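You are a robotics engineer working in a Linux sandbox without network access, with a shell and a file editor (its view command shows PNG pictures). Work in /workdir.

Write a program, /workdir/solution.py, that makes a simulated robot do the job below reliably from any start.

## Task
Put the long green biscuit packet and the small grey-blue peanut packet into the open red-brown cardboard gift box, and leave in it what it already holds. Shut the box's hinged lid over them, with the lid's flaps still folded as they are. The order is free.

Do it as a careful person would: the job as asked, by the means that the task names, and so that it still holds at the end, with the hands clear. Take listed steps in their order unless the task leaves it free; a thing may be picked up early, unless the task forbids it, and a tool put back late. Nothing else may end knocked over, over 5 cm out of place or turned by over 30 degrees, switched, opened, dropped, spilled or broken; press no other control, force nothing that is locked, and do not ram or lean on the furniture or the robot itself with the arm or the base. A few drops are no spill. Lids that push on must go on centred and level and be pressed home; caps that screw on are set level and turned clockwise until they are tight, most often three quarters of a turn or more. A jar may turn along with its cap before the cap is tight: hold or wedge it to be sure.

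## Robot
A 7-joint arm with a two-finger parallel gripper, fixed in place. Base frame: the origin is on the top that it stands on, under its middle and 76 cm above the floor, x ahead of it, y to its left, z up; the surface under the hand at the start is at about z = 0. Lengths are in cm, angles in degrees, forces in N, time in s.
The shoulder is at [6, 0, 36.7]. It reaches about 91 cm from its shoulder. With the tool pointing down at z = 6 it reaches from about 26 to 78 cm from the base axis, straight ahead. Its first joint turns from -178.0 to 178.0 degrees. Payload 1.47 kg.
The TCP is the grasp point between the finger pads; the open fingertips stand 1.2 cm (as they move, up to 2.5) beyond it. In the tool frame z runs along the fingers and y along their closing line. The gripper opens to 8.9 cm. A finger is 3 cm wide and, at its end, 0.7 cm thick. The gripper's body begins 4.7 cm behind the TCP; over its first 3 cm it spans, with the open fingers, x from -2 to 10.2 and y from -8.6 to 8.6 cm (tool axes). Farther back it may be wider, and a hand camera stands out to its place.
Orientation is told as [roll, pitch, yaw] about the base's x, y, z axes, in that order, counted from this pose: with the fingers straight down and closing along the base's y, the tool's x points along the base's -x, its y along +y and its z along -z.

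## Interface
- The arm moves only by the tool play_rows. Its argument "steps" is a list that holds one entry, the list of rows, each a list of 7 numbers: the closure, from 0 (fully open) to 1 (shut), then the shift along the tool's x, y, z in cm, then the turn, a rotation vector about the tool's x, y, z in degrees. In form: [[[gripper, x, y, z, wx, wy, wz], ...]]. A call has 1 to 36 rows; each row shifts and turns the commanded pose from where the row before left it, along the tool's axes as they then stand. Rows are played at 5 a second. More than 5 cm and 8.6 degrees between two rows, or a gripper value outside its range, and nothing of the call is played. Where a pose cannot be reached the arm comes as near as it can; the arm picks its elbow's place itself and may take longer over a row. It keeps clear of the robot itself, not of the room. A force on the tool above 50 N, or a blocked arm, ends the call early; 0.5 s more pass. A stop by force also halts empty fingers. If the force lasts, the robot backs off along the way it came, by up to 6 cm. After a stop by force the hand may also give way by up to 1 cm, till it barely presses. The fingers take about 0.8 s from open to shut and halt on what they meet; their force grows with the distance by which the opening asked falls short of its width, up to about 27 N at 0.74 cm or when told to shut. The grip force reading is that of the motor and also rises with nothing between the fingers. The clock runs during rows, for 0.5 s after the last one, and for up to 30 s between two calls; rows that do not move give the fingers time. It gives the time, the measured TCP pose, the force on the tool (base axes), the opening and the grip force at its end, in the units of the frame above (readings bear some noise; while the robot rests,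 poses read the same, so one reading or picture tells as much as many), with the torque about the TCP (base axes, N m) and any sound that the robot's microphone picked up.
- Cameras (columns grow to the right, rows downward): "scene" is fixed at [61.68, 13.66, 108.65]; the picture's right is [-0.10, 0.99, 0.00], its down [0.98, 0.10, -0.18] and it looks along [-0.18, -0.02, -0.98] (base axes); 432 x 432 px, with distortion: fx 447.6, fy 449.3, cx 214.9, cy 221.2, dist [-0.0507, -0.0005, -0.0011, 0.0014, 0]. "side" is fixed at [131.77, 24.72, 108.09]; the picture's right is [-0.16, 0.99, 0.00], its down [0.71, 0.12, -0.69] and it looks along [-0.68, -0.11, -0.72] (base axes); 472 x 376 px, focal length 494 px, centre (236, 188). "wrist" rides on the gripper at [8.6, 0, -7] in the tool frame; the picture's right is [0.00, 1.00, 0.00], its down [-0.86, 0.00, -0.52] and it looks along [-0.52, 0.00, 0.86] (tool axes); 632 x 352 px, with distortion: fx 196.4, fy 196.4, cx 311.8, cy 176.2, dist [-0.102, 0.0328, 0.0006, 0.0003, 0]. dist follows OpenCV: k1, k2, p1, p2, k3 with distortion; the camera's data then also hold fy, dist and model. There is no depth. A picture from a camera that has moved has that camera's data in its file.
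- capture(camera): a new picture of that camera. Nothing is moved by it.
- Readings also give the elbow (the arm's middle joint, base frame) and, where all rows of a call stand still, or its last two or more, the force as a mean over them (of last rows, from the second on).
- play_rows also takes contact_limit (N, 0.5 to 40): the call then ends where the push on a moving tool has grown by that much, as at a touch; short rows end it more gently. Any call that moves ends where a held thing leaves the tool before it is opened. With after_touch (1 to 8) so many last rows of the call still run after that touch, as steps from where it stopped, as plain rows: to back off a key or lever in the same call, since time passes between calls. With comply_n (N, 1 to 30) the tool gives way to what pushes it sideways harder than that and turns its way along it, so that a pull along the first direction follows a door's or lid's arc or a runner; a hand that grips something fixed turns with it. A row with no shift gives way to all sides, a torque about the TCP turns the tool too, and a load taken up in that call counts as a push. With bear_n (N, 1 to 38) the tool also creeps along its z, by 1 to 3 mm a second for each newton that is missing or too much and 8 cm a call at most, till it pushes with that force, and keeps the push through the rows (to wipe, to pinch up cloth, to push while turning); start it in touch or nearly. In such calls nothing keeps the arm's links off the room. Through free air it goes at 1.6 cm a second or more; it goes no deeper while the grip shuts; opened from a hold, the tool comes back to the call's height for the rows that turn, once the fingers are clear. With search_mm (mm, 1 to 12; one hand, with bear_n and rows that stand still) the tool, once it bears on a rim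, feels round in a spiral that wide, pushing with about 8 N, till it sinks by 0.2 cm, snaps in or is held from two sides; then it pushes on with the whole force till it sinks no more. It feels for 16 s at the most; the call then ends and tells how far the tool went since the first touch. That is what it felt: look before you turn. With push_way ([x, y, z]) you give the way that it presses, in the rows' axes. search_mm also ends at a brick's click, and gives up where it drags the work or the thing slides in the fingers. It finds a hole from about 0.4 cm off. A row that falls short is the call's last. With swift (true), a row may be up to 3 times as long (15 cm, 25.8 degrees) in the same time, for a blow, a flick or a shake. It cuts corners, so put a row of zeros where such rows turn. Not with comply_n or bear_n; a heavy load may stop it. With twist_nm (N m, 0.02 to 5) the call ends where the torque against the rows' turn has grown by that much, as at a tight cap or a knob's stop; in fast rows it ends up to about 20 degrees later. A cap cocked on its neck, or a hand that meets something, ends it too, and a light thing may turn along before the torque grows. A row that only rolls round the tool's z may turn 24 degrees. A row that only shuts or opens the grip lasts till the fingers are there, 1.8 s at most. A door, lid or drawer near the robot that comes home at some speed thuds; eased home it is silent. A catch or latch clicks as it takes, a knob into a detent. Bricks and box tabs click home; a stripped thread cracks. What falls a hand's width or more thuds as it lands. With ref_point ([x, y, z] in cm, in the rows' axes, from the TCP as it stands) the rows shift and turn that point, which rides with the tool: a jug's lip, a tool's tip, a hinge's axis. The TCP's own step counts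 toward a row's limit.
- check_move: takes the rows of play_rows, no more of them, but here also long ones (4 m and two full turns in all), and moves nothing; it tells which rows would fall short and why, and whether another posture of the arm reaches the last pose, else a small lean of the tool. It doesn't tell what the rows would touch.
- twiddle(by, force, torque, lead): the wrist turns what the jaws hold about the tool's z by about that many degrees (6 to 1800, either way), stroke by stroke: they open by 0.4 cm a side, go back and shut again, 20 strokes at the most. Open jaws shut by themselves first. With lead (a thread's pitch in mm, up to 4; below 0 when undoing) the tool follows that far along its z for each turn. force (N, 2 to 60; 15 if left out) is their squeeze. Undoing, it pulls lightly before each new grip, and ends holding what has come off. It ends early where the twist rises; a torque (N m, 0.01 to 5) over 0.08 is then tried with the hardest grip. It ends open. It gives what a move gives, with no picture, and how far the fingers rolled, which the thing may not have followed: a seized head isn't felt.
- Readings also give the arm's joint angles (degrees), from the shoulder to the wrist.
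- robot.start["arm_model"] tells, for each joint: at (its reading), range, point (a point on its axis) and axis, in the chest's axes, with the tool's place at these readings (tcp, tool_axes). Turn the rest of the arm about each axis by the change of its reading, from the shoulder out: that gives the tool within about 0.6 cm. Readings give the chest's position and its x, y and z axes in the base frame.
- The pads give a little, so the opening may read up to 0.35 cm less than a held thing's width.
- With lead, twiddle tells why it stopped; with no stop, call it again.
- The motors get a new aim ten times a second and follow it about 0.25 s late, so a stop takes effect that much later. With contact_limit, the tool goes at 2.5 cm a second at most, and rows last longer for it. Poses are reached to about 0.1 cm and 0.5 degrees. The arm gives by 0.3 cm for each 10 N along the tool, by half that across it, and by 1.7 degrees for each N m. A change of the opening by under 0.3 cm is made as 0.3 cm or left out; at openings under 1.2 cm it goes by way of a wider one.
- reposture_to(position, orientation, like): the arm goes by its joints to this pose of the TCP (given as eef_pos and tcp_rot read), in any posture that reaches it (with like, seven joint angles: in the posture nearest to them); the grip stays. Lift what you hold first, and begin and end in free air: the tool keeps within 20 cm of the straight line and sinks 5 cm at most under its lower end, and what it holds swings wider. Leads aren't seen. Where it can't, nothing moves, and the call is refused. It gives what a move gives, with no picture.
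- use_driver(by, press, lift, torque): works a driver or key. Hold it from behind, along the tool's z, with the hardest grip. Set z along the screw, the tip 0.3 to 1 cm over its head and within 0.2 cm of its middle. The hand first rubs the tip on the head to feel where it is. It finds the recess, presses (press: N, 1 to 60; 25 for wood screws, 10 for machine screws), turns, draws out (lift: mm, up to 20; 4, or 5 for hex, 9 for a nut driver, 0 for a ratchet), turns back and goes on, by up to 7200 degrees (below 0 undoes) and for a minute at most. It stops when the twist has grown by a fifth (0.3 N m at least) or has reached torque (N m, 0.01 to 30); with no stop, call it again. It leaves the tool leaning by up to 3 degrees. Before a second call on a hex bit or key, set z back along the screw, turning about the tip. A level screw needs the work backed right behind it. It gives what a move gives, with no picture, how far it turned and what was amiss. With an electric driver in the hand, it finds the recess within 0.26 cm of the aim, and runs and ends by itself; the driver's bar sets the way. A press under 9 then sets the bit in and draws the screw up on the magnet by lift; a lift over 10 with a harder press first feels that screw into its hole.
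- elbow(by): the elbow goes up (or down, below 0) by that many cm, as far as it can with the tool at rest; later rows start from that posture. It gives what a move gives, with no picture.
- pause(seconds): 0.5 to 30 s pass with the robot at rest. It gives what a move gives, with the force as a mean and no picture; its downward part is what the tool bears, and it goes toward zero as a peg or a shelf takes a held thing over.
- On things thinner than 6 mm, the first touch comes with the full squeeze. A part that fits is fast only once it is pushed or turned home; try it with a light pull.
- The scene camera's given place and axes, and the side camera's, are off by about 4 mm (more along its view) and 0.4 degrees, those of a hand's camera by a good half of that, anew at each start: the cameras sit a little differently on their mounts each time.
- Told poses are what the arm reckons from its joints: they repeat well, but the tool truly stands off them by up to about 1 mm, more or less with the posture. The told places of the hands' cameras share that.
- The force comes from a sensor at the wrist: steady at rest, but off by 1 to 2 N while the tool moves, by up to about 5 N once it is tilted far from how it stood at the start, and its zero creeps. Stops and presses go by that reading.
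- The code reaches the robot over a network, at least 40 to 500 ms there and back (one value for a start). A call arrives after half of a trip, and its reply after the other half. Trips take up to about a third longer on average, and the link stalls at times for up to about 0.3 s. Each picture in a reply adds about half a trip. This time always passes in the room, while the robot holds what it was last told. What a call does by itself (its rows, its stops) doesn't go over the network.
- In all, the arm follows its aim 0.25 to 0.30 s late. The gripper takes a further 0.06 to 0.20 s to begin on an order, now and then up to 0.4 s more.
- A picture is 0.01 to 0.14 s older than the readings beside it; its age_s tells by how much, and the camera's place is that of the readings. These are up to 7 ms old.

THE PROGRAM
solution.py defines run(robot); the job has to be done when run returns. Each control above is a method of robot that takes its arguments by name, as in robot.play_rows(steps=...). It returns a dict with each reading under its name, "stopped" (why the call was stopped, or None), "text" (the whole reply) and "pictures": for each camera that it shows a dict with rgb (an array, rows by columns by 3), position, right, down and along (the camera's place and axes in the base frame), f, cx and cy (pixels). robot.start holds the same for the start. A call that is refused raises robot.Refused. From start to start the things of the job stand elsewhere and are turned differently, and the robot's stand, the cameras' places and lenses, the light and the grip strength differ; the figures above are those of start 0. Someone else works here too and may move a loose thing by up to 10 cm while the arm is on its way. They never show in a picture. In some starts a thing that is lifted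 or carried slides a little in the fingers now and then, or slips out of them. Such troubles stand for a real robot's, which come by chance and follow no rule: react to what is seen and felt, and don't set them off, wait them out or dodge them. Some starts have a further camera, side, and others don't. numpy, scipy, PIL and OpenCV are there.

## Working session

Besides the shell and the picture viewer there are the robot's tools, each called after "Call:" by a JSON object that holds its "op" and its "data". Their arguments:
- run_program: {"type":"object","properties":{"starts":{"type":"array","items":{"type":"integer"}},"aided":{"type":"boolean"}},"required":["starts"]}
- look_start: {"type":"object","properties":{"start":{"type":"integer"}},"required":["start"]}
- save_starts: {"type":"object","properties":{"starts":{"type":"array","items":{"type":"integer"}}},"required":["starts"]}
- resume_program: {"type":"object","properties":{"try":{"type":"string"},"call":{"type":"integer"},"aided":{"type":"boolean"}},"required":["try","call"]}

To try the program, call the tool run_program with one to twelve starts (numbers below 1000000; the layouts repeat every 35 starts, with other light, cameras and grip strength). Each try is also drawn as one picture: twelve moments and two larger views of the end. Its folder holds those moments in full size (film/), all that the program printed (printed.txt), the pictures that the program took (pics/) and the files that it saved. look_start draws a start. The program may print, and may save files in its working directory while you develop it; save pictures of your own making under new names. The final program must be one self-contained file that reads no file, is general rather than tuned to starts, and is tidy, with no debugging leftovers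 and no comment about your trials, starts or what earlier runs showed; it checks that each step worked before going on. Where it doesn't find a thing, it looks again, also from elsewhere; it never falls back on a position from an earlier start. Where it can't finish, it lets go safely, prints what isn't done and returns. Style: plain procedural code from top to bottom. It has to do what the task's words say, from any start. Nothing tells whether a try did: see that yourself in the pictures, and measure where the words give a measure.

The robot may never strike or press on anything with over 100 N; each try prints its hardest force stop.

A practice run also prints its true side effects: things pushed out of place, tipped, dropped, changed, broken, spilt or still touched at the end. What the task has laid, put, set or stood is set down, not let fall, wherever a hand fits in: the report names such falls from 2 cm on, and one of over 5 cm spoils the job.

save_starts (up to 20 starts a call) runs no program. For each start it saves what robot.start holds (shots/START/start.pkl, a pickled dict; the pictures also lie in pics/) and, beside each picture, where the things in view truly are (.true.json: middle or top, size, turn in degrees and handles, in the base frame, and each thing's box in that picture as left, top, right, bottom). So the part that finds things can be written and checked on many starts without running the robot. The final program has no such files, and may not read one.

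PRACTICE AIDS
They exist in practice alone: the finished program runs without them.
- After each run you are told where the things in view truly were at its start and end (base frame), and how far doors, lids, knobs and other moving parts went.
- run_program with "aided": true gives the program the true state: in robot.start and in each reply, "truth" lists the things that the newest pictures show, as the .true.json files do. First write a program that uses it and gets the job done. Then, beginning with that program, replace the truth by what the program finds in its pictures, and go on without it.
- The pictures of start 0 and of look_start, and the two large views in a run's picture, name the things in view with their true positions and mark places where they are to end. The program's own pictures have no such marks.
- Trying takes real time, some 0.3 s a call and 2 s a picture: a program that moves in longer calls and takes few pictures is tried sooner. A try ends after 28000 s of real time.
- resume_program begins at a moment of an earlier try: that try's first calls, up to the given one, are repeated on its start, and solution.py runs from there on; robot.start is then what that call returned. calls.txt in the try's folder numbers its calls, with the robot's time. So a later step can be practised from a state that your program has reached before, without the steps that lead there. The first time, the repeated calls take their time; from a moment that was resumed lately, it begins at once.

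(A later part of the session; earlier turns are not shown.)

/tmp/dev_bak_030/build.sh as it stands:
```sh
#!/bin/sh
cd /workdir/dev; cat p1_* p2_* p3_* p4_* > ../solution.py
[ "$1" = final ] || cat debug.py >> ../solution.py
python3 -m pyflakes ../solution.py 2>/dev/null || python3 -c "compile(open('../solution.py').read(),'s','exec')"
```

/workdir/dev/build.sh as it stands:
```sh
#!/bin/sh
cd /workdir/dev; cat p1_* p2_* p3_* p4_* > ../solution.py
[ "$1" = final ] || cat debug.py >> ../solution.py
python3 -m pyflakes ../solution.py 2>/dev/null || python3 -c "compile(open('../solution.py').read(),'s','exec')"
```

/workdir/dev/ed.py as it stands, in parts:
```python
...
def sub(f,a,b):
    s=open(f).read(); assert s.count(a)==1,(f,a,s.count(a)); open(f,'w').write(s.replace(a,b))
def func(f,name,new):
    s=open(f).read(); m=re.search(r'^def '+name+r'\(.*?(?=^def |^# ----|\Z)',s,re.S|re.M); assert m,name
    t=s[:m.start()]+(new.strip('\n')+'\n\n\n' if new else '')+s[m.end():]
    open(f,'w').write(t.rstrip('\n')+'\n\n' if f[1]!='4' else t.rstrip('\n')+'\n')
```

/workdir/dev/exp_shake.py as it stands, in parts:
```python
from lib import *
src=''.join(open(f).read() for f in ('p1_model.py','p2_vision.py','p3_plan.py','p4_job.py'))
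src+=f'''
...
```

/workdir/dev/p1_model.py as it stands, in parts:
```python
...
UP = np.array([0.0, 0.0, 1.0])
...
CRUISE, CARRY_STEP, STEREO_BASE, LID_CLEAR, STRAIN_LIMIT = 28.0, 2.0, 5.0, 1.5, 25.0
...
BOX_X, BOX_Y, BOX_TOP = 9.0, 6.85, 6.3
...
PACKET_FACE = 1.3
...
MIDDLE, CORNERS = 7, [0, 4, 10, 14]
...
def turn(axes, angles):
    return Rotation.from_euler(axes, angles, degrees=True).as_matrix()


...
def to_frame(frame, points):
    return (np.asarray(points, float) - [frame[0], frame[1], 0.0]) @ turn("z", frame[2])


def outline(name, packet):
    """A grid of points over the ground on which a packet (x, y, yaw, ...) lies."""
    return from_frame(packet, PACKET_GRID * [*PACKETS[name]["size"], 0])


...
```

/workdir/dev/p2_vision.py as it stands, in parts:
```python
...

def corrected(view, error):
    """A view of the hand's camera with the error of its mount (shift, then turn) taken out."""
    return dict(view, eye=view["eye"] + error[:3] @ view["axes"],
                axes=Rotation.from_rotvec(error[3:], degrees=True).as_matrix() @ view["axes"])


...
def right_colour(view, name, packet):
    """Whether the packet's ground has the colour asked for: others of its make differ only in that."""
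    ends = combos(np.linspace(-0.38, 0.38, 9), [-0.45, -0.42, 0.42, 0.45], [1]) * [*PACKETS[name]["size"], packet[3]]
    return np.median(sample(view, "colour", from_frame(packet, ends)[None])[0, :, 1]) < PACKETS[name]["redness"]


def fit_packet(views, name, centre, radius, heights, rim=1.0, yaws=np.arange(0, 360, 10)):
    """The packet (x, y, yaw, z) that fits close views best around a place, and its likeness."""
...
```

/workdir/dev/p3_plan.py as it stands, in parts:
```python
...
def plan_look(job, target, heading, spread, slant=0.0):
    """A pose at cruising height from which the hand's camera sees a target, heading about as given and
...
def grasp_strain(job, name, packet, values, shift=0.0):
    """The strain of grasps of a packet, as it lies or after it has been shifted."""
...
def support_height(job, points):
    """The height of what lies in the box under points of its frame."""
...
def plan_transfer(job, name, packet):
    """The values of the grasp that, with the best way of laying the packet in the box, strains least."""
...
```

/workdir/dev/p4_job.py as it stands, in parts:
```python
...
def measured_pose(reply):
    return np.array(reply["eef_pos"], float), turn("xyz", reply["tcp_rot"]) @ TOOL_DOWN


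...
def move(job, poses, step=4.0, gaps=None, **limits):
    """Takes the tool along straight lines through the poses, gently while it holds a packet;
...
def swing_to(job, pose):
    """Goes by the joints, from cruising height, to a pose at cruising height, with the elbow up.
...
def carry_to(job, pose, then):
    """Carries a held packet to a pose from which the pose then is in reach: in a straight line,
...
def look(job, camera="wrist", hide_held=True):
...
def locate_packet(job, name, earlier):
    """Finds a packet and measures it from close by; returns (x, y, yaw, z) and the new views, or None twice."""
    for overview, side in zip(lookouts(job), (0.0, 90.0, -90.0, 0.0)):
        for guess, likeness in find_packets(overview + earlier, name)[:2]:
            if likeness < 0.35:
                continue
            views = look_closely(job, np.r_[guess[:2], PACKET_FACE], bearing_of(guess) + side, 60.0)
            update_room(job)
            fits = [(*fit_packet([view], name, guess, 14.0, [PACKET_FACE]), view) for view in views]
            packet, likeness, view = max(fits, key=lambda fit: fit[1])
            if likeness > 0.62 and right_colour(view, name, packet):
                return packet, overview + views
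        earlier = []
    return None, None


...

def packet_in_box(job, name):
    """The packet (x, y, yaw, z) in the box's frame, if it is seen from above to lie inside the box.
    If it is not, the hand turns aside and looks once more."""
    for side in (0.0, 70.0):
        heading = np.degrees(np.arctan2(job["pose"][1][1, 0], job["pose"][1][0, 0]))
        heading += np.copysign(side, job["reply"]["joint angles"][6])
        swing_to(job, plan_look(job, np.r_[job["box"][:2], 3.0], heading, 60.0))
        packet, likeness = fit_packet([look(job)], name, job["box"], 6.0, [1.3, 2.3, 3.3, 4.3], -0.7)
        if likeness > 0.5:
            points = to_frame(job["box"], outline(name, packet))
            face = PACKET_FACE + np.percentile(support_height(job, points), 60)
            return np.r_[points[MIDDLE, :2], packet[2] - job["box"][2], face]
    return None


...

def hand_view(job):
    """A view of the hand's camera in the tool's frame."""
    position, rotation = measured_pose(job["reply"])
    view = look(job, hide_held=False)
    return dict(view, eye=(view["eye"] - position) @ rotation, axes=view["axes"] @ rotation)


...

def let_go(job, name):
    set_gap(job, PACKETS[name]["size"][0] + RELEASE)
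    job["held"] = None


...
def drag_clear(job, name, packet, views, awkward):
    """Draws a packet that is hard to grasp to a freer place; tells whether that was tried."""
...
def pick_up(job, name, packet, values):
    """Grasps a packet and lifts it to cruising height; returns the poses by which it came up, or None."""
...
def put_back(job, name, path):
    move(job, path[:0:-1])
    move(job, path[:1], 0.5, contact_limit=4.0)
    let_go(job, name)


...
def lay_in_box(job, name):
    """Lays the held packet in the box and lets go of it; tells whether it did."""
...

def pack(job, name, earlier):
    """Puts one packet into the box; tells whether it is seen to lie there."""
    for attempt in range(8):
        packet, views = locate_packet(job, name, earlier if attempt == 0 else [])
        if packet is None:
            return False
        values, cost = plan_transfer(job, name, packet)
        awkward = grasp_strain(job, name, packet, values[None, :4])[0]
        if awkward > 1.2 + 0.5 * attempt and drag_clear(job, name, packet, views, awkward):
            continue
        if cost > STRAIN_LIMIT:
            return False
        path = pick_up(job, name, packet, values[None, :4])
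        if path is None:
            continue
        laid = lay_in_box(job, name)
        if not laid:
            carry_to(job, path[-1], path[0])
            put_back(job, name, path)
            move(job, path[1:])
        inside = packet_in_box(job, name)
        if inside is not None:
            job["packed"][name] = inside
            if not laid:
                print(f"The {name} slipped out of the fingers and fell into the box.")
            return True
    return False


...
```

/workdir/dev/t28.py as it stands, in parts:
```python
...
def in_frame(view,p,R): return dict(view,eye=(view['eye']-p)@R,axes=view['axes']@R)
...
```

```bash
cd /workdir/dev; cat ed.py; cat > /tmp/e.py <<'E'
from ed import *
sub('p2_vision.py','''def corrected(view, error):''','''def in_frame(view, origin, rotation):
    """The same view, with its camera given in another frame."""
    return dict(view, eye=(view["eye"] - origin) @ rotation, axes=view["axes"] @ rotation)


def corrected(view, error):''')
func('p4_job.py','hand_view','''def hand_view(job):
    """A view of the hand's camera in the tool's frame."""
    return in_frame(look(job, hide_held=False), *measured_pose(job["reply"]))
''')
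func('p4_job.py','packet_in_box','''def note_packed(job, name, points):
    """Notes that a packet lies in the box, given the grid of its points in the box's frame."""
    job["packed"].pop(name, None)
    across = points[12] - points[2]
    face = PACKET_FACE + np.percentile(support_height(job, points), 60)
    job["packed"][name] = np.r_[points[MIDDLE, :2], np.degrees(np.arctan2(across[1], across[0])), face]


def seen_in_box(job, name):
    """Whether the packet is seen from above to lie inside the box, flat or sloping down from what the box holds.
    If it is not, the hand turns aside and looks once more."""
    for side in (0.0, 70.0):
        heading = np.degrees(np.arctan2(job["pose"][1][1, 0], job["pose"][1][0, 0]))
        heading += np.copysign(side, job["reply"]["joint angles"][6])
        swing_to(job, plan_look(job, np.r_[job["box"][:2], 3.0], heading, 60.0))
        view = in_frame(look(job), job["box"][:3] * [1, 1, 0], turn("z", job["box"][2]))
        for slope in (turn("y", 0.0), turn("y", 25.0)):
            packet, likeness = fit_packet([in_frame(view, 0.0, slope)], name, [0, 0], 6.0, [1.3, 2.3, 3.3, 4.3], -0.7)
            if likeness > 0.55:
                note_packed(job, name, (outline(name, packet) + packet[3] * UP) @ slope.T)
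                return True
    return False
''')
sub('p4_job.py','''    """Finds a packet and measures it from close by; returns (x, y, yaw, z) and the new views, or None twice."""''',
'''    """Finds a packet outside the box and measures it; returns (x, y, yaw, z) and the new views, or None twice."""''')
sub('p4_job.py','''            if likeness > 0.62 and right_colour(view, name, packet):''',
'''            outside = (np.abs(to_frame(job["box"], packet[:3])[:2]) > [BOX_X, BOX_Y]).any()
            if likeness > 0.62 and outside and right_colour(view, name, packet):''')
sub('p4_job.py','''            let_go(job, name)
            clear =''','''            note_packed(job, name, to_frame(job["box"], job["held"] @ job["pose"][1].T + job["pose"][0]))
            let_go(job, name)
            clear =''')
func('p4_job.py','pack','''def pack(job, name, earlier):
    """Puts one packet into the box; tells whether it is seen there, or was let go there and is seen nowhere else."""
    for attempt in range(8):
        packet, views = locate_packet(job, name, earlier if attempt == 0 else [])
        if packet is None:
            if name in job["packed"]:
                print(f"The {name} was let go inside the box; it is not clearly seen there, nor anywhere else.")
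            elif seen_in_box(job, name):
                print(f"The {name} lies in the box without having been set down there; it may have fallen in.")
            return name in job["packed"]
        job["packed"].pop(name, None)
        values, cost = plan_transfer(job, name, packet)
        awkward = grasp_strain(job, name, packet, values[None, :4])[0]
        if awkward > 1.2 + 0.5 * attempt and drag_clear(job, name, packet, views, awkward):
            continue
        if cost > STRAIN_LIMIT:
            return False
        path = pick_up(job, name, packet, values[None, :4])
        if path is None:
            continue
        if not lay_in_box(job, name):
            carry_to(job, path[-1], path[0])
            put_back(job, name, path)
            move(job, path[1:])
        elif seen_in_box(job, name):
            return True
    return False
''')
sub('debug.py','packet_in_box','seen_in_box note_packed')
E
PYTHONPATH=. python3 /tmp/e.py; ./build.sh; awk 'length>120' p?_*.py; grep -n "def note_packed" -B6 -A28 p4_job.py
```

```text
import re
def sub(f,a,b):
    s=open(f).read(); assert s.count(a)==1,(f,a,s.count(a)); open(f,'w').write(s.replace(a,b))
def func(f,name,new):
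    s=open(f).read(); m=re.search(r'^def '+name+r'\(.*?(?=^def |^# ----|\Z)',s,re.S|re.M); assert m,name
    t=s[:m.start()]+(new.strip('\n')+'\n\n\n' if new else '')+s[m.end():]
    open(f,'w').write(t.rstrip('\n')+'\n\n' if f[1]!='4' else t.rstrip('\n')+'\n')
219-    seen, likeness = fit_packet([look(job)], name, packet, 3.0, [packet[3]], yaws=packet[2] + np.arange(-20, 21, 10))
220-    there = likeness > 0.42 and np.linalg.norm(seen[:2] - packet[:2]) < 1.2 and abs(wrap(seen[2] - packet[2])) < 13.0
221-    job["doubted"] = None if there else packet[:2]
222-    return there
223-
224-
225:def note_packed(job, name, points):
226-    """Notes that a packet lies in the box, given the grid of its points in the box's frame."""
227-    job["packed"].pop(name, None)
228-    across = points[12] - points[2]
229-    face = PACKET_FACE + np.percentile(support_height(job, points), 60)
230-    job["packed"][name] = np.r_[points[MIDDLE, :2], np.degrees(np.arctan2(across[1], across[0])), face]
231-
232-
233-def seen_in_box(job, name):
234-    """Whether the packet is seen from above to lie inside the box, flat or sloping down from what the box holds.
235-    If it is not, the hand turns aside and looks once more."""
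236-    for side in (0.0, 70.0):
237-        heading = np.degrees(np.arctan2(job["pose"][1][1, 0], job["pose"][1][0, 0]))
238-        heading += np.copysign(side, job["reply"]["joint angles"][6])
239-        swing_to(job, plan_look(job, np.r_[job["box"][:2], 3.0], heading, 60.0))
240-        view = in_frame(look(job), job["box"][:3] * [1, 1, 0], turn("z", job["box"][2]))
241-        for slope in (turn("y", 0.0), turn("y", 25.0)):
242-            packet, likeness = fit_packet([in_frame(view, 0.0, slope)], name, [0, 0], 6.0, [1.3, 2.3, 3.3, 4.3], -0.7)
243-            if likeness > 0.55:
244-                note_packed(job, name, (outline(name, packet) + packet[3] * UP) @ slope.T)
245-                return True
246-    return False
247-
248-
249-def measure_lid(job):
250-    """The box with the angle at which its lid now stands, as seen from two sides, and how well that fits."""
251-    views = []
252-    for side in (-110.0, 110.0):
253-        swing_to(job, plan_look(job, np.r_[job["box"][:2], 7.0], bearing_of(job["box"]) + side, 30.0, 30.0))
```

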